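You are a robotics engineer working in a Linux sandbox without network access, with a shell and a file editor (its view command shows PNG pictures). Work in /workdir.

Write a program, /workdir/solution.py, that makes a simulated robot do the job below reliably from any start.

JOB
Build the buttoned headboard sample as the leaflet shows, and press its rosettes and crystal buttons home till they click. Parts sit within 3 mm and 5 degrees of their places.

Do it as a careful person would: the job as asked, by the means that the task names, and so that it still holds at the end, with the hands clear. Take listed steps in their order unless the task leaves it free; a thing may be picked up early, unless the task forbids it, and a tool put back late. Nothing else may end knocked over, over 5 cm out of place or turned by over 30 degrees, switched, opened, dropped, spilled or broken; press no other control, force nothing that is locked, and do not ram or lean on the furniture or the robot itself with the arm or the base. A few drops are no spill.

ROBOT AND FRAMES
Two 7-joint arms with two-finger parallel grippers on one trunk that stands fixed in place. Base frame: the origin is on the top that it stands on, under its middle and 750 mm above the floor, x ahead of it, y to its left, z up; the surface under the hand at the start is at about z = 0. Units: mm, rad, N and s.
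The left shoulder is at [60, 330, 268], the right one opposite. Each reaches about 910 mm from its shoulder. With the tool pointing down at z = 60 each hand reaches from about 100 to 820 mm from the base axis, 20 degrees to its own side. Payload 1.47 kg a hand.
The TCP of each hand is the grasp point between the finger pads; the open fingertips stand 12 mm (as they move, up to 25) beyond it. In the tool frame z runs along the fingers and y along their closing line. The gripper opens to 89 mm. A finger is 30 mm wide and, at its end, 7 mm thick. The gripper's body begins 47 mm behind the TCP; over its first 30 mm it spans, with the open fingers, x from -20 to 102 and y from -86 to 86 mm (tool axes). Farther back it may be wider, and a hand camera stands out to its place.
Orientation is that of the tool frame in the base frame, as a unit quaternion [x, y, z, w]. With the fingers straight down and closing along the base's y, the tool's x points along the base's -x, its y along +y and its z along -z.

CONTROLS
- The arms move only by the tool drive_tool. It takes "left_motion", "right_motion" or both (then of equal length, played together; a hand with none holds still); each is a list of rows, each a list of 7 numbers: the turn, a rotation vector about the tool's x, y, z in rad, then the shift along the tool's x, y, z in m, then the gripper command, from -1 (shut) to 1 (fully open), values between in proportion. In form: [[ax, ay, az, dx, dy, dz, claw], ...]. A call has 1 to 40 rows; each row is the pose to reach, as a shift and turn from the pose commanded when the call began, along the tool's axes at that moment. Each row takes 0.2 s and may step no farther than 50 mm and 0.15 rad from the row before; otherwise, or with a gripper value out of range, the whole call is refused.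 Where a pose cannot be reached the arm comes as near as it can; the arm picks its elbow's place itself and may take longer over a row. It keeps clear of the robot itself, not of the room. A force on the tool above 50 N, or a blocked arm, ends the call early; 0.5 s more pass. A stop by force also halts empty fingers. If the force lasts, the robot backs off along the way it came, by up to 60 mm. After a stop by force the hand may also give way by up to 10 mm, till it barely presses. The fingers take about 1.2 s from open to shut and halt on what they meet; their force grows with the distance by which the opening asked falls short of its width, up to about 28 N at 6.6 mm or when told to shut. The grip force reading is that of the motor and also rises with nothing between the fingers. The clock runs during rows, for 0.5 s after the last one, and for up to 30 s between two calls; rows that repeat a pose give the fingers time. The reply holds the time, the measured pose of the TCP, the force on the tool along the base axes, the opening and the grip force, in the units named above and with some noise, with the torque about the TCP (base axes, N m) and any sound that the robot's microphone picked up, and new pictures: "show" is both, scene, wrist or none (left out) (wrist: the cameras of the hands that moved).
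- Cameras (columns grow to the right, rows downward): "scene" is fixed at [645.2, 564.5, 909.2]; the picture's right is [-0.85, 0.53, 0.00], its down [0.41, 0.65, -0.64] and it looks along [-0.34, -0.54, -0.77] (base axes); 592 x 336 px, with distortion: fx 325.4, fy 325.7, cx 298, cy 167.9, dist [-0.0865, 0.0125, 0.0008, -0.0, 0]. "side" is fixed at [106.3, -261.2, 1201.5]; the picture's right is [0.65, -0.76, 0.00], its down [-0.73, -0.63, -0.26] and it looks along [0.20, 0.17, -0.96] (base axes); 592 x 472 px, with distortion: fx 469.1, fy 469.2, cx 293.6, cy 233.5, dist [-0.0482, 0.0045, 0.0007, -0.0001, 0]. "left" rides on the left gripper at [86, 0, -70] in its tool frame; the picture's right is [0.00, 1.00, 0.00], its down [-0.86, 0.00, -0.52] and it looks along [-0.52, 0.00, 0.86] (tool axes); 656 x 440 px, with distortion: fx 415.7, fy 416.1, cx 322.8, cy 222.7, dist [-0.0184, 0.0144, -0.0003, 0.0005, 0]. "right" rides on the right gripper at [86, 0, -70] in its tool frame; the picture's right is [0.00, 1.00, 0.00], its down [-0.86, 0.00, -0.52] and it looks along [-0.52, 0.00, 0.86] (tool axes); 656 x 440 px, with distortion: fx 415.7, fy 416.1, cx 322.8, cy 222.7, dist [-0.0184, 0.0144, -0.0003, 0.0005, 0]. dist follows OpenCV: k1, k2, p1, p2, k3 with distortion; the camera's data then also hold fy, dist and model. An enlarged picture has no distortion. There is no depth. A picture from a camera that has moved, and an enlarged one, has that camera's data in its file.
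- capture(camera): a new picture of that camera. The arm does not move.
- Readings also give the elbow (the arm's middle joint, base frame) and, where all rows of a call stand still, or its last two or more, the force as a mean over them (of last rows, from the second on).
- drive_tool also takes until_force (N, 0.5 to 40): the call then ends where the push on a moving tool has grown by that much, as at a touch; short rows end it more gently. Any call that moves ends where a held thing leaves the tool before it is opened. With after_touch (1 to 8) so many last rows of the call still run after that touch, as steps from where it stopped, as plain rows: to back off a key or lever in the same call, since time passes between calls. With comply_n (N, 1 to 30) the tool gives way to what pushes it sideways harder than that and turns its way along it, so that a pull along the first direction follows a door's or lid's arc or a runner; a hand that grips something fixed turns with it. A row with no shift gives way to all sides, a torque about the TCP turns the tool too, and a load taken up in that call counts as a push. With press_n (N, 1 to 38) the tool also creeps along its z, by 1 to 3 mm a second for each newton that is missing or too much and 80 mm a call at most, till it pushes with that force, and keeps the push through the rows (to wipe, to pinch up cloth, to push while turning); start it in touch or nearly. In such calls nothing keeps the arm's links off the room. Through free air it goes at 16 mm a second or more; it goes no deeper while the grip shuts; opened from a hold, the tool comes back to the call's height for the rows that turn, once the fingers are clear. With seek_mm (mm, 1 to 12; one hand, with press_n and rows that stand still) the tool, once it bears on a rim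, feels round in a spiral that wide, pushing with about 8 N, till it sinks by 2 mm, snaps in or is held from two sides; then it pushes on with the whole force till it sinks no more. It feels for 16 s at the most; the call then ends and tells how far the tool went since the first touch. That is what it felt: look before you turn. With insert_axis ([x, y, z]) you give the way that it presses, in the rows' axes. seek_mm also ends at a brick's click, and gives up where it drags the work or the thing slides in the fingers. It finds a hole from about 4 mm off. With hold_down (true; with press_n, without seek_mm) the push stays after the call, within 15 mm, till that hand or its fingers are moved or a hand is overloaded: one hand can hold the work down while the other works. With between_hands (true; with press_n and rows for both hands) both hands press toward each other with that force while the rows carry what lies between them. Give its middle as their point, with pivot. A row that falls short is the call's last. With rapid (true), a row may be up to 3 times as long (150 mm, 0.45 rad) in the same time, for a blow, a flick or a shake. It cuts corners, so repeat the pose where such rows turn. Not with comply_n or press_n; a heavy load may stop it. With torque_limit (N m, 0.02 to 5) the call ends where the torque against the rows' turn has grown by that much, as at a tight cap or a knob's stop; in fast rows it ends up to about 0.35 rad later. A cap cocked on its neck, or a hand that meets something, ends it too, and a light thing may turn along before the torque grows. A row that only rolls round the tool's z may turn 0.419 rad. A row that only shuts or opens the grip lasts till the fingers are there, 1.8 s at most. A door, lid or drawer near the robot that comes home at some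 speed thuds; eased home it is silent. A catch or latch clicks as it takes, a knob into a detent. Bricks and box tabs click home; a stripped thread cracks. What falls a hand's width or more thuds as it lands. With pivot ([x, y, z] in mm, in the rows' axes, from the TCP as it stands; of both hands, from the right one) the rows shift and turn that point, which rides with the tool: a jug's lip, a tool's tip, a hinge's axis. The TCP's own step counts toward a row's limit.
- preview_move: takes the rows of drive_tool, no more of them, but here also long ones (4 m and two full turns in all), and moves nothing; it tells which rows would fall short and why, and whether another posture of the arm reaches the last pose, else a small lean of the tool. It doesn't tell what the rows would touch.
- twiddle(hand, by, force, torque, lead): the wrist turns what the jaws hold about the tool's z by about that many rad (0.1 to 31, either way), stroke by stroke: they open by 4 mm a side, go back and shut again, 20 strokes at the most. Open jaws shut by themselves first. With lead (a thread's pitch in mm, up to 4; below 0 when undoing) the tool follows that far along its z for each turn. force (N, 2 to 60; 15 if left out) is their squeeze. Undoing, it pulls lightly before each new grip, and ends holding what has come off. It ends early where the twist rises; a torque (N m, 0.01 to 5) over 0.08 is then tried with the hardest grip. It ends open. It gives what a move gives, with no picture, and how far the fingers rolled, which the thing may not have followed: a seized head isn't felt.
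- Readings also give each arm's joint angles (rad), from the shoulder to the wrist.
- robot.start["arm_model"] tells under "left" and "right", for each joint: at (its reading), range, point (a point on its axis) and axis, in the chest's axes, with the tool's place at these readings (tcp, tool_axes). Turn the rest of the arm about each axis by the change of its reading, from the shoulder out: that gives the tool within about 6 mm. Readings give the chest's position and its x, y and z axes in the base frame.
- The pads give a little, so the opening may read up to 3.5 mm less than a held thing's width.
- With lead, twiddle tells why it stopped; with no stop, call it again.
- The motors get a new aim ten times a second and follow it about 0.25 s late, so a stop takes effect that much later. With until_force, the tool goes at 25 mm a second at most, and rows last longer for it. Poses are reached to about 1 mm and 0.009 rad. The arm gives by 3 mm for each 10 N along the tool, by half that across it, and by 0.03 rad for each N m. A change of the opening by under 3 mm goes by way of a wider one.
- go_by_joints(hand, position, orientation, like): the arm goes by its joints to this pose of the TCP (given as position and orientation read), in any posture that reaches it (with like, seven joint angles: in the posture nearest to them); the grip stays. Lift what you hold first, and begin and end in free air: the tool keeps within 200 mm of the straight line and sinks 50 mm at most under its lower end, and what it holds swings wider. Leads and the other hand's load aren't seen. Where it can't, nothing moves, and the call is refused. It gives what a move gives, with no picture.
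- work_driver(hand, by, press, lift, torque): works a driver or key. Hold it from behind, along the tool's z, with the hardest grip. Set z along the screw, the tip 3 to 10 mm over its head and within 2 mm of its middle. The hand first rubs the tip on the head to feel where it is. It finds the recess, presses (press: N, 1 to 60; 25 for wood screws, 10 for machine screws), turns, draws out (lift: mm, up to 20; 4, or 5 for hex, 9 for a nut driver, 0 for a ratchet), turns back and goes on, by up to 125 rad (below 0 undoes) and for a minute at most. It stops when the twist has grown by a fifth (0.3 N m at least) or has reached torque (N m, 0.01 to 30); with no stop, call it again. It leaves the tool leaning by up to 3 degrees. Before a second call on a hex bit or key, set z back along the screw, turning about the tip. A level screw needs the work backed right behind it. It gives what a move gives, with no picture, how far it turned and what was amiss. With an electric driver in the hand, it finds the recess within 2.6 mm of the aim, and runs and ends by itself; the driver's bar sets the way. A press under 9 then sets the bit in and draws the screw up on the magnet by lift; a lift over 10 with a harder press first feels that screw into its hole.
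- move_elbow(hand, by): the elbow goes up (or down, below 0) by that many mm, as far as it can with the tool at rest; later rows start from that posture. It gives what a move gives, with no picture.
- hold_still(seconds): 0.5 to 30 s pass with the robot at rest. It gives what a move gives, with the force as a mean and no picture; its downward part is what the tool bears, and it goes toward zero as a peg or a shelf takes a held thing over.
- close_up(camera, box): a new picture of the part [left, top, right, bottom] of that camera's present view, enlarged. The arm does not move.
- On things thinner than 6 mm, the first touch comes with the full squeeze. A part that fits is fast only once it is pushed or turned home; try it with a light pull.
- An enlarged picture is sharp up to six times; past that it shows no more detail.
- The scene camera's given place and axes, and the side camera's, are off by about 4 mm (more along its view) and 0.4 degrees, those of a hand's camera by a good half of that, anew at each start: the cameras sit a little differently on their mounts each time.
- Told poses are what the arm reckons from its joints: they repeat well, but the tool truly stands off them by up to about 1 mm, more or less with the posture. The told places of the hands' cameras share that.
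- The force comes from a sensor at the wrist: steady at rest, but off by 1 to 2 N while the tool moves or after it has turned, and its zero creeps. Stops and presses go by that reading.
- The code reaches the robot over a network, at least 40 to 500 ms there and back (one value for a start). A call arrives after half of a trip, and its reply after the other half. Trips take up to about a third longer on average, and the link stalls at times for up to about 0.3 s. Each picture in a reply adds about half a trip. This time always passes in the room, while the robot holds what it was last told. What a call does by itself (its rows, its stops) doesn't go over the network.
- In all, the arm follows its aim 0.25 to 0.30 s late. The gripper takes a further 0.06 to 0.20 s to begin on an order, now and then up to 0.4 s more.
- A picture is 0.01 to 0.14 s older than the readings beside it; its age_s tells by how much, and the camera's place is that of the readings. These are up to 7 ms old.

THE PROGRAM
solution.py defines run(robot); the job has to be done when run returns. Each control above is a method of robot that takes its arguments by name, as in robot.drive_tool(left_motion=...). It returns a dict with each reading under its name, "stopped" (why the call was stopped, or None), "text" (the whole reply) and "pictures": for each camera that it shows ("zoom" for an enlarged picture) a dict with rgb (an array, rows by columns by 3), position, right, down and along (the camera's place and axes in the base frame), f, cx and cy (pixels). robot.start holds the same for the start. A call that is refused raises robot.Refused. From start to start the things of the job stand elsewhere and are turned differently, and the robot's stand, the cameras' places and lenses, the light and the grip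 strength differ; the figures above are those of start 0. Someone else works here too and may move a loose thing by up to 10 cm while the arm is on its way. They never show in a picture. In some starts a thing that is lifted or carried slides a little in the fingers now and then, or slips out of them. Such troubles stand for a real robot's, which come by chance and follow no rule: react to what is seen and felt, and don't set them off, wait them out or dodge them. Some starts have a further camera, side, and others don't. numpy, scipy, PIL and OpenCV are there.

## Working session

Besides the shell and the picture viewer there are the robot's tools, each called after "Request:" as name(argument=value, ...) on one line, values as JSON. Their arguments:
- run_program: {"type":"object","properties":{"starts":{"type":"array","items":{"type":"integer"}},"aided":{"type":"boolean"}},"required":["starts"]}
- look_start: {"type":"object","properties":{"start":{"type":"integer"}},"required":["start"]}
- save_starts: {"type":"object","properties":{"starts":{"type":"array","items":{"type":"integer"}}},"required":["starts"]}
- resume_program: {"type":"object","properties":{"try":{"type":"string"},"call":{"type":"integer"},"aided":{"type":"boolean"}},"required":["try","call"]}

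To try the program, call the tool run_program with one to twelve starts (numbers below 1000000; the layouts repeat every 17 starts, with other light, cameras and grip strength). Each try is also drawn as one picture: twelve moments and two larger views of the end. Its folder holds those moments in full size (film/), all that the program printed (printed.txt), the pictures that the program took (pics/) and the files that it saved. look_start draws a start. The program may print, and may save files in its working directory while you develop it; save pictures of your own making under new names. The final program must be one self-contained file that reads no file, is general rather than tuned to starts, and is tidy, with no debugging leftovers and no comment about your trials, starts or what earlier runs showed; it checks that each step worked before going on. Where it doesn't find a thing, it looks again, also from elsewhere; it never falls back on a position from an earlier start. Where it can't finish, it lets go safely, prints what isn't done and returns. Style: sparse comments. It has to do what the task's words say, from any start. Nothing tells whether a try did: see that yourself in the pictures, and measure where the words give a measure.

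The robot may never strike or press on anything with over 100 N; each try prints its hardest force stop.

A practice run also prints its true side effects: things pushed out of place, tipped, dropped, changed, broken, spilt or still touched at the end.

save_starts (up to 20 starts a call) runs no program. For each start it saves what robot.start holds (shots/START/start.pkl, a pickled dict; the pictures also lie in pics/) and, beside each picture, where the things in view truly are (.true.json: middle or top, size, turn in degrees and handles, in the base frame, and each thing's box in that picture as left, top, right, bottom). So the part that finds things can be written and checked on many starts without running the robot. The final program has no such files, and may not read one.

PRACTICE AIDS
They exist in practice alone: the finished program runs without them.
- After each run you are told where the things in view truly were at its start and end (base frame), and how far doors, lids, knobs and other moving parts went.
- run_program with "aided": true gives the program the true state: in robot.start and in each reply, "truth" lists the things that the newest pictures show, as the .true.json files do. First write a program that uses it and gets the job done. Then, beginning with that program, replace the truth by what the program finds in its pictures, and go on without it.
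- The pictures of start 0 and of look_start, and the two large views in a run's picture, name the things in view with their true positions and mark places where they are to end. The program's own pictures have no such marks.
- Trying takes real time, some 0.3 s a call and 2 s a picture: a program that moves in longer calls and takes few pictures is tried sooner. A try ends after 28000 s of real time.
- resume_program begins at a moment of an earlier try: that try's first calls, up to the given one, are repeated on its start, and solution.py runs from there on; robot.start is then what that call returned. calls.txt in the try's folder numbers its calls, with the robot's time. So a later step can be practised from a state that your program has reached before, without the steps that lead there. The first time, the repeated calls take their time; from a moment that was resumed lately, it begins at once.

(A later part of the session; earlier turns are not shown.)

```bash
cd /workdir; cat dev/x_drop.py; cat dev/debug.py
```

```text
import os
KINDS = {'plywood backboard':'board','short stile':'stile','long rail':'rail','pink velvet pad':'pink pad','teal velvet pad':'teal pad','corner rosette':'rosette','crystal stud button':'button'}
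def _run(robot):
    start = int(os.getcwd().split('start')[-1]); rng = np.random.default_rng(start)
    mode = {0: 'A', 7: 'A', 9: 'B', 11: 'B', 4: 'C', 6: 'C'}[start]
    job = Job(robot); job.first_look(); drops = []
    def drop(kind, over_board):
        parts = [p for p in job.loose if p.kind == kind and not getattr(p, 'dropped', 0)]
        plans = [pl for pl in (job.plan(p, next(s for s in SEATS if s.kind == kind)) for p in parts) if pl]
        if not plans: return
        plan = min(plans, key=lambda pl: pl.cost); hand = plan.hand
        try:
            job.pick(plan)
            for _ in range(300):
                p = apply(job.board.T, rng.uniform(-1, 1, 3) * ((100, 130, 0) if over_board else (230, 480, 0)))
                if not over_board and (job.obstacles().gap(np.array([[*p[:2], 10]])) < 39 or p[0] > job.leaflet.T[0, 3] - 70): continue
                T = pose((*p[:2], 160), downward(rng.uniform(-PI, PI))); q, s = hand.arm.best_posture(T, like=hand.joints)
                if s < 1 and job.obstacles().gap(apply(T, hand.points)) > 39: break
            job.travel(hand, T, q)
            a = rng.uniform(-PI, PI); d = np.array([np.cos(a), np.sin(a), 0]) * 30
            hand.move(pose(-2 * d) @ T); hand.load = None
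            rows = hand.rows([pose(d) @ T], 30.1); hand.claw = 1.0
            for r in rows: r[6] = 1.0
            hand.read(robot.drive_tool(**{hand.name + '_motion': rows}))
        except Setback as e:
            trace('setback', e); hand.load = None; hand.open_to(89); job.rise(hand); p = hand.T[:3, 3]
        c0 = _state['calls']; low, high = np.maximum(p[:2] - 230, job.table()[0]), np.minimum(p[:2] + 230, job.table()[1])
        views = job.survey(low, high); known = [(k.kind, k.T.copy()) for k in job.things()]
        truth = [t for v in views for t in (_views[v.id][3] or []) if KINDS.get(t['name']) == kind]
        cen = lambda t: np.array(t.get('centre', t.get('middle')), float)
        truth = [t for t in truth if all(np.linalg.norm(cen(t)[:2] - k.middle[:2]) > 6 for k in job.things() if k.kind == kind)]
        found = find(views, [kind], job.things(), low, high)
        at = cen(truth[0]) if truth else found[0].middle if found else p * (1, 1, 0)
        trace('DROP', kind, p[:2], 'truth', truth[:1], 'found', [(f.middle, round(f.score, 2)) for f in found[:3]])
        near = list(islice(job.looks_round(job.hands, at, at[2] + (130 if kind in ROUND else 190)), 4))
        drops.append((kind, p, truth[:1], at, [v.id for v in views], [v.id for v in near], known, (low, high)))
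        pickle.dump(drops, open('drops.pkl', 'wb'))
        part = Part(kind, flat(*at[:2], max(0, at[2] - 25), np.radians(truth[0].get('yaw', 0)) + PI / 2 * ('pad' in kind) if truth else 0)); part.dropped = 1; job.loose.append(part)
    if mode == 'A':
        for kind, over in [('stile', 1), ('rail', 0)] + [('rosette', 0)] * 4 + [('pink pad', 0)] + [('button', 0)] * 6 + [('rail', 1), ('teal pad', 1)]: drop(kind, over)
    else:
        for seat in SEATS[:4 if mode == 'B' else 12]: job.fill(seat.kind)
        for kind in ['rosette'] * 4 + ['pink pad', 'teal pad'] if mode == 'B' else ['button'] * 6: drop(kind, 1)


# ---- dev only
import pickle, sys
np.set_printoptions(precision=1, suppress=True, linewidth=200)
_state = {'calls': 0, 'clock': 0}
_fits = []
_out = open('trace.txt', 'w'); _print = print
def print(*a):
    _print(*a, file=_out); _out.flush()
def trace(*a):
    print(f"[{_state['calls']}]", *a)
class _Spy:
    def __init__(s, r): s.r = r; s.start = r.start; s.Refused = r.Refused
    def __getattr__(s, n):
        def f(**kw):
            o = getattr(s.r, n)(**kw); _state['calls'] += 1; _state['reply'] = o
            if o.get('heard'): trace('HEARD', o['heard'])
            st = o.get('stopped')
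            if st and 'seek_mm' not in kw and ('until_force' not in kw or 'as much as was asked' not in st): trace('STOPPED', n, st[:200])
            return o
        return f
_look = Hand.look
def _looked(hand):
    v = _look(hand); v.id = _state['calls']; o = _state['reply']; p = dict(o['pictures'][hand.name])
    p['rgb'] = cv2.imencode('.jpg', p['rgb'][..., ::-1], [cv2.IMWRITE_JPEG_QUALITY, 97, cv2.IMWRITE_JPEG_SAMPLING_FACTOR, cv2.IMWRITE_JPEG_SAMPLING_FACTOR_444])[1]
    _views[v.id] = (hand.name, p, hand.opening, o.get('truth')); _offsets[hand.name] = hand.offset
    return v
_views, _offsets = {}, {}
Hand.look = _looked
_fit = fit
def fit(views, parts, span, others=(), frame=None, search=True):
    out = _fit(views, parts, span, others, frame, search)
    who = sys._getframe(1).f_code.co_name
    if who not in ('confirm', 'find_leaflet', 'calibrate', 'find_board'):
        _fits.append((_state['calls'], who, [v.id for v in views], [(p.kind, p.T.copy()) for p in parts], span, [(p.kind, p.T.copy()) for p in others], frame, out))
    return out
_run = run
def run(robot):
    import time; t0 = time.process_time()
    try:
        _run(_Spy(robot)); print('cpu %.0f' % (time.process_time() - t0))
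    finally:
        pickle.dump((_views, _offsets, _fits), open('log.pkl', 'wb'))
```

```bash
cd /workdir; cat dev/src/a_geometry.py dev/src/b_parts.py dev/src/c_hand_shape.py dev/src/d_view.py
```

```text
"""Builds the buttoned headboard sample: stiles, rails, rosettes, pads and crystal buttons, in the leaflet's order."""
from dataclasses import dataclass
from functools import cached_property, lru_cache
from itertools import islice, product

import cv2
import numpy as np
from numpy.lib.stride_tricks import sliding_window_view
from scipy.ndimage import gaussian_filter1d, maximum_filter1d
from scipy.optimize import least_squares, linear_sum_assignment
from scipy.spatial.transform import Rotation

PI = np.pi


# ---------------------------------------------------------------- poses

def rz(a):
    c, s, o = np.cos(a), np.sin(a), np.zeros(np.shape(a))
    return np.stack([c, -s, o, s, c, o, o, o, o + 1], -1).reshape(np.shape(a) + (3, 3))


def ry(a):
    c, s, o = np.cos(a), np.sin(a), np.zeros(np.shape(a))
    return np.stack([c, o, s, o, o + 1, o, -s, o, c], -1).reshape(np.shape(a) + (3, 3))


def wrap(a):
    return (a + PI) % (2 * PI) - PI


def pose(p=(0, 0, 0), R=np.eye(3)):
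    T = np.eye(4)
    T[:3, :3], T[:3, 3] = R, p
    return T


def flat(x, y, z=0.0, yaw=0.0):
    return pose((x, y, z), rz(yaw))


def twist(d):
    return pose(d[:3], Rotation.from_rotvec(d[3:]).as_matrix())


def square_up(axes):
    u, _, vt = np.linalg.svd(np.array(axes, float).T)
    return u @ vt


def inv(T):
    return pose(-T[:3, :3].T @ T[:3, 3], T[:3, :3].T)


def apply(T, P):
    return np.asarray(P, float) @ T[:3, :3].T + T[:3, 3]


def raised(T, by):
    return pose((0, 0, by)) @ T


def yaw_of(T):
    return np.arctan2(T[1, 0], T[0, 0])


def turn_between(A, B):
    return Rotation.from_matrix(A[:3, :3].T @ B[:3, :3]).as_rotvec()


def apart(A, B):
    return np.linalg.norm(A[:2, 3] - B[:2, 3])


def downward(yaw, tilt=0.0):
    """Tool axes with the fingers down; a positive tilt lowers the camera."""
    return rz(yaw) @ ry(-tilt) @ np.diag([-1.0, 1.0, -1.0])


def box(xs, ys, zs):
    return np.array(list(product(xs, ys, zs)), float)


def lattice(spans, step):
    return box(*[np.linspace(a, b, int(np.ceil(abs(b - a) / step)) + 1) for a, b in spans])


def slab(length, width, *zs):
    return box((-length / 2, length / 2), (-width / 2, width / 2), zs)


def ring(r, z, x=0.0, y=0.0, n=24):
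    a = np.arange(n) * 2 * PI / n
    return np.stack([x + r * np.cos(a), y + r * np.sin(a), np.full(n, float(z))], 1)


def unit(v):
    return v / (np.linalg.norm(v, axis=-1, keepdims=True) + 1e-9)


def directions(count):
    """Evenly spread over a ball, from straight up to straight down."""
    k = np.arange(count)
    z = 1 - 2 * k / (count - 1)
    return np.stack([np.sqrt(1 - z * z) * np.cos(2.4 * k), np.sqrt(1 - z * z) * np.sin(2.4 * k), z], 1)


def turned(*profile, x=0.0, y=0.0):
    return np.vstack([ring(r, z, x, y) for r, z in profile])


# ---------------------------------------------------------------- the parts

@dataclass
class Shape:
    """A thing in its own axes (origin under its middle, x along it): convex solids, rims (x, y, z, radius) and creases."""
    solids: tuple = ()
    rims: tuple = ()
    creases: tuple = ()

    @cached_property
    def points(self):
        return np.vstack(self.solids)

    @cached_property
    def size(self):
        return np.ptp(self.points, axis=0)

    @cached_property
    def bounds(self):
        """For each solid its box's middle, half size and the radius of its upright edges."""
        halves = [np.ptp(solid, axis=0) / 2 for solid in self.solids]
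        return [(solid.min(0) + half, half, half[0] * (len(solid) >= 48)) for solid, half in zip(self.solids, halves)]

    @cached_property
    def cloud(self):
        cuts = [lattice(zip(middle - half, middle + half), 12) for middle, half, radius in self.bounds if not radius]
        return np.vstack(cuts or [self.points[::2]])


def crystal_cut(girdle, star, table, apex):
    """Points on the edges between a crystal's facets, the edges' directions, and which way the crystal faces there."""
    a, b, c = ring(*girdle, n=12), ring(*star, n=24)[1::2], ring(*table, n=12)
    before = np.roll(b, 1, 0)
    edges = [(a, np.roll(a, 1, 0), 3), (a, b, 3), (a, before, 3), (b, before, 4), (c, b, 1), (c, before, 1),
             (c, np.roll(c, 1, 0), 2), (c, (0, 0, apex), 1)]
    marks = [(p + (q - p) * (k + 0.7) / (n + 0.4), q - p) for p, q, n in edges for k in range(n)]
    points, along = (np.vstack(column) for column in zip(*marks))
    return points, unit(along), unit(points - (0, 0, 28))


BOARD_TOP, FRAME_TOP, DOWEL_TOP, PAD_TOP, PAD_DIMPLE, BUTTON_HEAD = 18.0, 36.0, 47.0, 43.0, 19.3, 40.25
DOWELS = list(product((-99.0, 99.0), (-129.0, 129.0)))
SOCKETS = list(product((38.0, -38.0), (-84.75, -28.25, 28.25, 84.75)))
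PAD = Shape((np.vstack([slab(163, 56, 0), slab(161, 56, 15.2), slab(161, 53, 17.5), slab(156, 41, 22.5), slab(146, 32, 25)]),),
            ((-38, 0, PAD_DIMPLE, 4.65), (38, 0, PAD_DIMPLE, 4.65)))
BUTTON = (turned((7.5, 31), (15, 37), (15, 43.5), (10.3, 47.4), (4.9, 49.6)), turned((2.9, 0), (2.9, 31)))
SHAPES = {
    'board': Shape((slab(230, 290, 1, BOARD_TOP),), tuple((x, y, BOARD_TOP, 3.5) for x, y in SOCKETS)),
    'dowel': Shape((turned((4, BOARD_TOP), (4, DOWEL_TOP - 3), (2.5, DOWEL_TOP)),)),
    'stile': Shape((slab(230, 32, 0, 9), slab(166, 32, 9, 18)), ((-99, 0, 9, 5), (99, 0, 9, 5))),
    'rail': Shape((slab(290, 32, 9, 18), slab(226, 32, 0, 9)), ((-129, 0, 18, 5), (129, 0, 18, 5))),
    'rosette': Shape((turned((14, 0), (14, 12.5), (13.6, 14), (11, 14.8), (2, 18)),),
                     ((0, 0, 14, 13.6), (0, 0, 14.8, 11), (0, 0, 13.6, 9))),
    'pink pad': PAD,
    'teal pad': PAD,
    'button': Shape(BUTTON, ((0, 0, 43.5, 15), (0, 0, 43.5, 13.8))),
    'crystal': Shape(BUTTON, ((0, 0, 43.5, 15),), crystal_cut((14.3, 43.3), (10.5, 47.4), (5, 49.6), 50.2)),
    'holder': Shape((slab(350, 40, 1, 26.5),), tuple((44 * i - 154, 0, 26.5, 4) for i in range(8))),
    'leaflet': Shape((box((0, 3), (-210, 210), (0, 310)),)),
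    'arm base': Shape((turned((66, 0), (66, 330)), box((-125, -40), (-16, 16), (20, 60)))),
    'mast foot': Shape((turned((46, 0), (46, 102)), box((-130, 71), (-26, 26), (102, 122)))),
    'mast': Shape((turned((24, 0), (24, 700)),)),
    'wall': Shape((box((0, 300), (-2000, 2000), (-100, 1500)),)),
}
BARS, ROUND = ('stile', 'rail'), ('rosette', 'button')


@dataclass(eq=False)
class Part:
    kind: str
    T: np.ndarray
    score: float = 0.0

    @property
    def shape(self):
        return SHAPES[self.kind]

    @property
    def middle(self):
        return apply(self.T, (0, 0, BUTTON_HEAD if self.shape.solids is BUTTON else self.shape.size[2] / 2))

    @property
    def lean(self):
        return np.arccos(np.clip(self.T[2, 2], -1, 1))


# Where each part belongs in the board's axes, in the leaflet's order.
SEATS = ([Part('stile', flat(0, y, BOARD_TOP)) for y in (129, -129)]
         + [Part('rail', flat(x, 0, BOARD_TOP, PI / 2)) for x in (99, -99)]
         + [Part('rosette', flat(x, y, FRAME_TOP)) for x, y in DOWELS]
         + [Part('pink pad', flat(0, y, BOARD_TOP)) for y in (84.75, -84.75)]
         + [Part('teal pad', flat(0, y, BOARD_TOP)) for y in (28.25, -28.25)]
         + [Part('button', flat(x, y, 6)) for x, y in SOCKETS])
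ROBOT = [Part('arm base', flat(60, 330)), Part('arm base', flat(60, -330)), Part('mast foot', flat(0, 0)),
         Part('mast', pose((0, 0, 120), ry(-0.33)))]


# ---------------------------------------------------------------- the hand's shape, and room for it

MOUNT = pose((85.7, 0, -70.26), square_up([(0, 1, 0), (-0.856, 0, -0.517), (-0.517, 0, 0.856)]))
FULL_OPENING, FINGER_HALF = 89.0, 15.5


def fingertip(opening):
    """How far the fingertips stand beyond the TCP; they swing on links 55 mm long."""
    return np.sqrt(55.0 ** 2 - (opening / 2 - 9.0) ** 2) - 30.0


def finger_blocks(opening, layers=((FINGER_HALF, 7.5, 0, 50), (9, 15, 9, 55))):
    tip = fingertip(opening)
    return [((-half, half), (side * opening / 2, side * (opening / 2 + thick)), (tip - top, tip - low))
            for side in (-1, 1) for half, thick, low, top in layers]


@lru_cache(None)
def finger_points(opening):
    return np.vstack([lattice(block, 8) for block in finger_blocks(opening)])


@lru_cache(None)
def body_points(opening):
    blocks = finger_blocks(opening, ((17, 26, 46, 70),)) + [
        ((-20, 20), (-60, 60), (-77, -47)), ((-36, 36), (-52, 52), (-150, -77)), ((62, 103), (-23, 23), (-100, -59))]
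    return np.vstack([lattice(block, 24) for block in blocks] + [turned((45, -130), (58, -170), (58, -230), (58, -290))[::2]])


class Obstacles:
    def __init__(self, parts):
        solids = [(inv(part.T @ pose(middle)), half, radius) for part in parts for middle, half, radius in part.shape.bounds]
        self.into, self.half, self.radius = (np.array(column) for column in zip(*solids))

    def distances(self, points, which):
        into, radius = self.into[which], self.radius[which, None]
        out = np.abs(points @ into[:, :3, :3].transpose(0, 2, 1) + into[:, None, :3, 3]) - self.half[which, None]
        x, y, z = out[..., 0] + radius, out[..., 1] + radius, out[..., 2]
        side = np.hypot(np.maximum(x, 0), np.maximum(y, 0)) + np.minimum(np.maximum(x, y), 0) - radius
        return np.hypot(np.maximum(side, 0), np.maximum(z, 0)) + np.minimum(np.maximum(side, z), 0)

    def gap(self, points):
        """How near the points come to any obstacle; 40 mm counts as far."""
        middle = points.mean(0)
        near = self.distances(middle[None], slice(None))[:, 0] < np.linalg.norm(points - middle, axis=1).max() + 40
        return self.distances(points, near).min(initial=40.0)

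    def hand_gap(self, T, opening):
        """Room for the hand at T; its body needs more of it than the fingers do."""
        body = apply(T, body_points(opening))
        return min(self.gap(apply(T, finger_points(opening))), self.gap(body) - 3, body[:, 2].min() - 8)


COLUMNS = Obstacles(ROBOT)


# ---------------------------------------------------------------- pictures

class View:
    """A hand camera's picture. `offset` (how the camera truly sits on its mount) is shared with the hand."""

    def __init__(self, picture, offset, opening):
        self.rgb, self.offset, self.opening = picture['rgb'], offset, opening
        self.told = pose(picture['position'], square_up([picture[k] for k in ('right', 'down', 'along')]))
        self.tool = self.told @ inv(MOUNT)
        self.f = np.array([picture['f'], picture.get('fy', picture['f'])])
        self.centre = np.array([picture['cx'], picture['cy']])
        self.lens = picture.get('dist', np.zeros(5))
        self.layers = {}

    @property
    def T(self):
        return self.told @ self.offset

    def pix(self, X):
        d = apply(inv(self.T), X)
        depth = np.maximum(d[..., 2], 5.0)
        x, y = d[..., 0] / depth, d[..., 1] / depth
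        k1, k2, p1, p2, k3 = self.lens
        r = np.minimum(x * x + y * y, 1.5)
        gain = 1 + r * (k1 + r * (k2 + r * k3))
        x1, y1 = np.clip(x, -1.2, 1.2), np.clip(y, -1.2, 1.2)
        bent = np.stack([x * gain + 2 * p1 * x1 * y1 + p2 * (r + 2 * x1 * x1),
                         y * gain + p1 * (r + 2 * y1 * y1) + 2 * p2 * x1 * y1], -1)
        return bent * self.f + self.centre

    def hull(self, X):
        return cv2.convexHull(np.clip(self.pix(X), -20000, 20000).astype(np.float32))[:, 0]

    @cached_property
    def clear(self):
        """Where the picture shows the room and not the fingers."""
        mask = np.full(self.rgb.shape[:2], 255, np.uint8)
        for block in finger_blocks(self.opening):
            cv2.fillConvexPoly(mask, np.round(self.hull(apply(self.tool, box(*block)))).astype(np.int32), 0)
        return cv2.erode(mask, np.ones((7, 7)), borderValue=0)

    @cached_property
    def tones(self):
        """Per pixel: log brightness, and how much redder and yellower it is than the grey table."""
        r, g, b = np.log(cv2.GaussianBlur(self.rgb.astype(np.float32), (0, 0), 0.7) + 8).transpose(2, 0, 1)
        tint = cv2.GaussianBlur(np.dstack([r - g, g - b]), (0, 0), 1) - np.float32([0.035, 0.08])
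        grey = (np.abs(tint) < (0.06, 0.09)).all(2) & (g > 4.2) & (r < 5.5)
        if grey.mean() > 0.05:
            tint -= np.median(tint[grey], axis=0)
        return np.float16((r + g + b) / 3), np.float16(tint)


@lru_cache(10)
def slopes(view):
    """The picture's gradients along its columns and rows, in brightness and two colour differences."""
    fine, level = (cv2.GaussianBlur(view.rgb.astype(np.float32), (0, 0), blur) + 8 for blur in (0.6, 5))
    mix = np.float32([[1 / 3, 1 / 3, 1 / 3], [2, -2, 0], [0, 2, -2]])
    return [cv2.transform(cv2.Sobel(fine, cv2.CV_32F, dx, 1 - dx) / (8 * level), mix) for dx in (1, 0)]


def sample(image, uv):
    """The image's values at the pixels uv; bytes come as shares of one."""
    uv = np.asarray(uv, np.float32)
    if not len(uv):
        return np.zeros((0, 1) + image.shape[2:])
    values = cv2.remap(image, uv if uv.ndim == 3 else uv[:, None], None, cv2.INTER_LINEAR)
    return values / np.float32(255) if image.dtype == np.uint8 else values
```

```bash
cd /workdir; cat dev/src/e_fit.py dev/src/f_find.py
```

```text
# ---------------------------------------------------------------- fitting outlines to pictures

def within(hull, uv, margin):
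    side = np.roll(hull, -1, 0) - hull
    outward = unit(side[:, ::-1] * (1, -1))
    return (uv @ outward.T - (hull * outward).sum(1)).max(1) < margin


def hidden(view, P, other):
    """Which of the points lie behind the other thing."""
    behind = np.zeros(len(P), bool)
    eye, local = apply(inv(other.T), view.T[:3, 3]), apply(inv(other.T), P)
    for solid, (middle, half, _) in zip(other.shape.solids, other.shape.bounds):
        cuts = (np.array([middle - half - 1, middle + half + 1])[:, None] - eye) / (local - eye + 1e-9)
        enter, leave = cuts.min(0).max(1), cuts.max(0).min(1)
        crossed = (enter < np.minimum(leave, 1)) & (leave > 0)
        if crossed.any():
            solid = apply(other.T, solid)
            behind |= crossed & (P[:, 2] < solid[:, 2].max() - 1) & within(view.hull(solid), view.pix(P), 2)
    return behind


def outline(view, part, others=()):
    """Points on the part's visible silhouette and rims, and the picture's normals there."""
    solids = [apply(part.T, solid) for solid in part.shape.solids]
    points, tangents = [], []
    for solid in solids:
        uv = view.pix(solid).astype(np.float32)
        a = cv2.convexHull(uv, returnPoints=False)[:, 0]
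        b = np.roll(a, -1)
        way = np.r_[0, np.cumsum(np.linalg.norm(uv[b] - uv[a], axis=1).clip(1e-3, 900))]
        at = np.interp(np.arange(1, way[-1], np.clip(way[-1] / 160, 2, 7)), way, np.arange(len(way)))
        i = at.astype(int)
        along = solid[b[i]] - solid[a[i]]
        P = solid[a[i]] + (at - i)[:, None] * along
        shown = np.ones(len(P), bool)
        for other in solids:
            if other is not solid:
                shown &= ~within(view.hull(other), view.pix(P), -0.3)
        points.append(P[shown])
        tangents.append(along[shown])
    if part.T[:3, 2] @ (view.T[:3, 3] - part.middle) > 0:
        for x, y, z, r in part.shape.rims:
            spokes = ring(1, 0, n=24 if r < 8 else 48)
            for solid, own in zip(solids, part.shape.solids):
                if own[:, 2].min() >= z:
                    spokes = spokes[~within(view.hull(solid), view.pix(apply(part.T, (x, y, z) + r * spokes)), 2)]
            points.append(apply(part.T, (x, y, z) + r * spokes))
            tangents.append(spokes @ (part.T[:3, :3] @ rz(PI / 2)).T)
    if part.shape.creases:
        P, along, facing = part.shape.creases
        shown = (unit(apply(inv(part.T), view.T[:3, 3]) - P) * facing).sum(1) > 0.15
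        points.append(apply(part.T, P[shown]))
        tangents.append(along[shown] @ part.T[:3, :3].T)
    P, along = np.vstack(points + [np.zeros((0, 3))]), np.vstack(tangents + [np.zeros((0, 3))])
    uv = view.pix(P)
    shown = sample(view.clear, uv)[:, 0] > 0.99
    for other in others:
        if other is not part and apart(other.T, part.T) < 60 + (other.shape.size.max() + part.shape.size.max()) / 2:
            shown &= ~hidden(view, P, other)
    along = view.pix(P + 0.1 * unit(along)) - uv
    return P[shown], unit(along[shown, ::-1] * (1, -1))


def edge_strength(view, at, normals):
    """How strongly the picture changes along the normals, at a table of pixels."""
    gx, gy = (sample(slope, at) for slope in slopes(view))
    across = ((gx * normals[..., :1] + gy * normals[..., 1:]) ** 2).sum(2)
    return across ** 1.5 / ((gx * gx + gy * gy).sum(2) + 1e-9)


def read_edges(views, parts, others, frame, span, reach):
    """For outline points: pixels moved by each freedom of `frame`, and the edge profile across the outline."""
    rates, profiles = [np.zeros((0, len(np.flatnonzero(span))))], [np.zeros((0, len(reach)))]
    for view, part in product(views, parts):
        P, normals = outline(view, part, others)
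        if len(P):
            uv = view.pix(P)
            nudges = [frame @ twist(0.01 * step) @ inv(frame) for step in np.diag(span) if step.any()]
            rates.append(np.stack([((view.pix(apply(D, P)) - uv) * normals).sum(1) * 100 for D in nudges], 1))
            profiles.append(edge_strength(view, uv[:, None] + reach[:, None] * normals[:, None], normals[:, None]))
    return np.vstack(rates), np.vstack(profiles)


def search_edges(rates, profiles):
    """The move, in units of the span, that lays most of the outline on edges."""
    rng, middle = np.random.default_rng(0), profiles.shape[1] // 2
    votes = profiles / (profiles + 0.03)
    best = np.zeros(rates.shape[1])
    spread = np.sqrt((rates ** 2).sum(1).mean())
    for scale in (1.0, 0.4, 0.15):
        field = gaussian_filter1d(votes, max(0.6, 0.09 * scale * spread), axis=1, mode='constant')
        moves = best + scale * rng.uniform(-1, 1, (1200, len(best))) * np.linspace(0, 1, 1200)[:, None] ** 0.15
        at = np.clip(np.rint(rates @ moves.T).astype(int) + middle, 0, 2 * middle)
        best = moves[(np.take_along_axis(field, at, 1).mean(0) - 0.01 * (moves ** 2).mean(1)).argmax()]
    return best


def fit(views, parts, span, others=(), frame=None, search=True):
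    """Moves the parts as one onto the pictures' edges, by about `span` (shift and turn in `frame`) at the most.

    Returns the move, the share of the outline that then lies on edges, and the number of outline points in view.
    """
    frame = pose(parts[0].middle) if frame is None else frame
    span, moved, share, count = np.array(span, float), np.zeros(6), 0.0, 0
    near = np.arange(-2.5, 2.6, 0.5)
    for stage in range(0 if search else 1, 4):
        D = frame @ twist(moved) @ inv(frame)
        shifted = {part: Part(part.kind, D @ part.T) for part in parts}
        rates, profiles = read_edges(views, shifted.values(), [shifted.get(p, p) for p in others], D @ frame, span,
                                     near if stage else np.arange(-48.0, 49))
        count = len(rates)
        if count < 20:
            return np.eye(4), 0.0, count
        if stage == 0:
            step = search_edges(rates[::1 + count // 700], profiles[::1 + count // 700])
        else:
            peak = (profiles * np.exp(-near ** 2 / 18))[:, 1:-1].argmax(1) + 1
            a, b, c = (profiles[np.arange(count), peak + k] for k in (-1, 0, 1))
            gap = near[peak] + 0.25 * np.clip((c - a) / np.maximum(2 * b - a - c, 1e-6), -1, 1)
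            trust = b ** 2 / (b ** 2 + 0.02 ** 2) * ((b >= a) & (b >= c))
            step = np.zeros(rates.shape[1])
            for _ in range(6):
                weight = trust / (1 + ((gap - rates @ step) / 0.7) ** 2)
                step = np.linalg.solve(rates.T @ (rates * weight[:, None]) + 4 * np.eye(len(step)),
                                       rates.T @ (weight * gap) - 4 * moved[span > 0] / span[span > 0])
            share = np.mean(trust / (1 + ((gap - rates @ step) / 1.5) ** 4))
        moved[span > 0] += step * span[span > 0]
    return frame @ twist(moved) @ inv(frame), share, count


def crystal_pose(head, axis, spin=0.0):
    lean, toward = np.arccos(np.clip(axis[2], -1, 1)), np.arctan2(axis[1], axis[0])
    return pose(head, rz(toward) @ ry(lean) @ rz(spin - toward)) @ pose((0, 0, -BUTTON_HEAD))


def seek_crystal(view, head, axes, reach):
    """Matches the facets of a button with its head near `head` and one of the axes; gives the best as scored parts."""
    eye = view.T[:3, 3]
    pitch, slide = 0.4, int(reach / 0.4)
    half, middle = slide + 50, view.pix(head)
    pixels = np.linalg.norm(view.pix(head + pitch * view.T[:3, 0]) - middle)
    at = middle + np.mgrid[-half:half + 1, -half:half + 1].T * pixels
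    field = np.array([edge_strength(view, at, normal[:2]) for normal in ring(1, 0, n=16)[:8]], np.float32)
    field = np.array([cv2.GaussianBlur(layer / (layer + 0.03), (0, 0), 1.1) for layer in field]) * sample(view.clear, at)
    windows = sliding_window_view(field - field.mean(0), (2 * slide + 1,) * 2, (1, 2))
    points, along, facing = SHAPES['crystal'].creases
    matches = []
    for axis, spin in product(axes[axes @ unit(eye - head) > 0.1], np.arange(4) * PI / 24):
        T = crystal_pose(head, axis, spin)
        shown = (unit(apply(inv(T), eye) - points) * facing).sum(1) > 0.15
        uv, ahead = view.pix(apply(T, [points[shown], points[shown] + 0.1 * along[shown]]))
        turn = np.rint(np.arctan2(*(ahead - uv).T[::-1]) * 8 / PI + 4).astype(int) % 8
        u, v = np.clip(np.rint((uv - middle) / pixels).astype(int) + 50, 0, 100).T
        score = windows[turn, v, u].sum(0) / np.sqrt(len(points) * shown.sum())
        down, right = (np.array(np.unravel_index(score.argmax(), score.shape)) - slide) * pitch
        matches.append(Part('crystal', pose(view.T[:3, :2] @ (right, down)) @ T, score.max()))
    return sorted(matches, key=lambda match: -match.score)


# ---------------------------------------------------------------- finding things

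CELL = 3.0
WALNUT, BEECH = ((0.075, -0.005), (0.36, 0.26)), ((0.14, 0.17), (0.36, 0.45))
TINTS = {'teal pad': ((-0.3, -0.05), (-0.75, -0.1)), 'pink pad': ((0.17, -0.08), (0.5, -0.12)), 'stile': WALNUT, 'rail': WALNUT,
         'rosette': BEECH, 'holder': BEECH, 'board': ((0.08, 0.2), (0.24, 0.42))}


def ramp(x, low, high):
    return np.clip((x - low) / (high - low), 0, 1)


def likeness(view, kind):
    """Per pixel, how much it looks like that kind: by its tint (from glared to deep), or for a crystal by its facets."""
    if kind not in view.layers:
        light, tint = map(np.float32, view.tones)
        colour = np.linalg.norm(tint, axis=2)
        if kind == 'button':
            facets = np.sqrt(np.abs(cv2.cornerMinEigenVal(light, 9)))
            layer = ramp(facets, 0.012, 0.045) * ramp(cv2.blur(colour, (5, 5)), 0.3, 0.15)
        else:
            pale, deep = np.float32(TINTS[kind])
            depth = np.clip((tint - pale) @ (deep - pale) / ((deep - pale) ** 2).sum(), 0, 1)
            off = np.linalg.norm(tint - pale - depth[..., None] * (deep - pale), axis=2)
            layer = ramp(off / (0.03 + 0.25 * colour), 1.3, 0.8)
        view.layers[kind] = np.uint8(255 * layer)
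    return view.layers[kind]


def unexplained(view, known):
    """Where the picture shows neither the fingers nor a thing already found."""
    mask = view.clear.copy()
    for part in known:
        for solid in part.shape.solids:
            solid = apply(part.T, solid)
            if apply(inv(view.T), solid)[:, 2].max() > 50:
                cv2.fillConvexPoly(mask, np.round(view.hull(solid)).astype(np.int32), 0)
    return mask


def plan_view(views, masks, kind, grid, heights):
    """How well the pictures agree that something of this kind fills the column between the heights, cell by cell."""
    total, weight = np.zeros(grid.shape[:2]), np.full(grid.shape[:2], 0.02)
    for view, mask in zip(views, masks):
        away = np.linalg.norm(grid - view.T[:3, 3], axis=2)
        at = [view.pix(grid + (0, 0, z)) for z in heights]
        w = np.min([sample(mask, uv) for uv in at], 0) * (away < 700) * (300 / np.maximum(away, 200)) ** 2
        total += w * np.min([sample(likeness(view, kind), uv) for uv in at], 0)
        weight += w
    return np.float32(total / weight)


def template(kind, yaw):
    """Weights that favour the part's footprint and penalise the band around it."""
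    length, width = SHAPES[kind].size[:2]
    n = int(np.hypot(length, width) / 2 / CELL) + 6
    x, y = np.mgrid[-n:n + 1, -n:n + 1] * CELL
    if kind in ROUND:
        r = np.hypot(x, y) - length / 2
        zones = (r < -4, (r > 5) & (r < 13))
    else:
        u, v = np.abs(x * np.cos(yaw) + y * np.sin(yaw)) - length / 2, np.abs(y * np.cos(yaw) - x * np.sin(yaw)) - width / 2
        zones = ((u < -2) & (v < -2), (u < 0) * v * (v > 0) * (v < 13), (v < 0) * u * (u > 0) * (u < 17))
    return np.float32(zones[0] / zones[0].sum() - sum(zone / zone.sum() for zone in zones[1:]) * 0.7 / (len(zones) - 1))


def peaks(score, least, most):
    tops = np.argwhere((score >= cv2.dilate(score, np.ones((9, 9)))) & (score > least))
    return sorted(map(tuple, tops), key=lambda at: -score[at])[:most]


def best_views(views, masks, part, most=3):
    """The pictures that show most of the part, from near and from above, each with its mask."""
    points = apply(part.T, face(part.kind))
    rays = [view.T[:3, 3] - part.middle for view in views]
    worth = [max(0, sample(mask, view.pix(points)).mean() - 0.4) ** 2 * ray[2] / (ray @ ray)
             for view, mask, ray in zip(views, masks, rays)]
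    return [(views[i], masks[i]) for i in np.argsort(worth)[::-1][:most] if worth[i] > max(worth) / 5 > 0]


@lru_cache(None)
def face(kind):
    length, width, height = SHAPES[kind].size
    if kind in ROUND:
        return turned((3, height - 3), (8, height - 4))
    return box(np.linspace(-0.48, 0.48, 25) * length, np.linspace(-0.3, 0.3, 4) * width, (0.6 * height,))


def resemblance(view, mask, part, least=0.6):
    """How far the part's face looks as it should, and stops where it should."""
    def alike(points, least):
        uv = view.pix(apply(part.T, points))
        shown = sample(mask, uv)
        return (shown * sample(likeness(view, part.kind), uv)).sum() / max(shown.sum(), least * len(uv))

    length, _, height = part.shape.size
    ends = [box(end * (length / 2 + np.arange(22, 41, 6)), (-8, 0, 8), (height / 2,)) for end in (-1, 1)]
    return alike(face(part.kind), least) ** 2 * (1 - 0.5 * max(alike(end, 1) for end in ends) * (part.kind not in ROUND))


def confirm(views, masks, guess, known):
    """Fits a guess to each good picture in turn; gives the best fit, scored by the best two."""
    span = (7, 7, 0, 0, 0, 0 if guess.kind in ROUND else 0.05)
    fits = []
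    for view, mask in best_views(views, masks, guess):
        D, share, _ = fit([view], [guess], span, known)
        part = Part(guess.kind, D @ guess.T)
        part.score = share * resemblance(view, mask, part)
        fits.append(part)
    if not fits:
        return Part(guess.kind, guess.T)
    best = max(fits, key=lambda part: part.score - 0.08 * fits.index(part))
    scores = sorted(part.score for part in fits)[-2:]
    return Part(guess.kind, best.T, guess.score * (np.mean(scores) + scores[-1]) / 2 * (0.85 if len(fits) == 1 else 1))


def find(views, wanted, known, low, high):
    """The wanted things (kinds, with repeats) that lie between the corners `low` and `high`, apart from those known."""
    x, y = np.mgrid[low[0]:high[0]:CELL, low[1]:high[1]:CELL]
    grid = np.dstack([x, y, 0 * x])
    hiding = [part for part in known if 'button' not in wanted or part.kind == 'button' or part.shape.size[2] > 50]
    masks = [unexplained(view, hiding) for view in views]
    guesses = []
    for kind in set(wanted):
        top = SHAPES[kind].size[2]
        if kind == 'button':
            cases = [(z, 0, plan_view(views, masks, kind, grid, (z + 45,)) * (0.95 if z else 1)) for z in (-26, 0, 6)]
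        else:
            seen = plan_view(views, masks, kind, grid, (0.2 * top, 0.9 * top))
            cases = [(0, yaw, seen) for yaw in np.radians(np.arange(-90, 90, 180 if kind in ROUND else 3))]
        scores = np.array([cv2.filter2D(seen, -1, template(kind, yaw), borderType=cv2.BORDER_CONSTANT) for _, yaw, seen in cases])
        for at in peaks(scores.max(0), 0.3, 2 * len(wanted) + 6):
            z, yaw, _ = cases[scores[:, at[0], at[1]].argmax()]
            guesses.append(Part(kind, flat(x[at], y[at], z, yaw), scores[:, at[0], at[1]].max()))
    found, wanted = [], list(wanted)
    rated = [(confirm(views, masks, guess, known), guess, 0) for guess in guesses]
    while rated:
        rated.sort(key=lambda entry: entry[0].score)
        part, guess, rated_at = rated.pop()
        if part.score < 0.1 or part.kind not in wanted:
            continue
        if rated_at < len(found):
            rated.append((confirm(views, masks, guess, known + found), guess, len(found)))
        else:
            found.append(part)
            masks = [mask & unexplained(view, [part]) for view, mask in zip(views, masks)]
    return found


def find_leaflet(views, board):
    """The leaflet leans on its stand behind the board."""
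    guesses = []
    for x, y in product((145, 170), (-45, 0, 45)):
        leaflet = Part('leaflet', pose(board.T[:3, 3] + (x, y, 0), ry(PI / 6)))
        facing = [view for view in views if apply(inv(view.T), leaflet.T[:3, 3])[2] > 100]
        D, share, _ = fit(facing, [leaflet], (14, 25, 0, 0, 0, 0.09), frame=pose(leaflet.T[:3, 3]))
        guesses.append(Part('leaflet', D @ leaflet.T, share))
    best = max(guesses, key=lambda leaflet: leaflet.score)
    return best if best.score > 0.4 else Part('leaflet', pose(board.T[:3, 3] + (145, 0, 0), ry(PI / 6)))


def unblocked(camera, spots):
    """Which spots none of the robot's columns hides from the camera."""
    rays, shown = spots[:, :2] - camera[:2, 3], np.ones(len(spots), bool)
    for column in ROBOT[:3]:
        to = column.T[:2, 3] - camera[:2, 3]
        nearest = np.clip(rays @ to / (rays ** 2).sum(1), 0, 1)[:, None] * rays
        shown &= np.linalg.norm(nearest - to, axis=1) > np.minimum(68, np.linalg.norm(rays - to, axis=1) - 1)
    return shown


def in_sight(camera, spots):
    """Which spots a hand's camera would see well from this pose, past its shut fingers."""
    d = apply(inv(camera), spots)
    u, v = np.abs(d[:, 0]) / np.maximum(d[:, 2], 1), d[:, 1] / np.maximum(d[:, 2], 1)
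    return (u < 0.7) & (np.abs(v) < 0.46) & ((u > 0.2) | (v < 0.06)) & (np.linalg.norm(d, axis=1) < 580) & unblocked(camera, spots)
```

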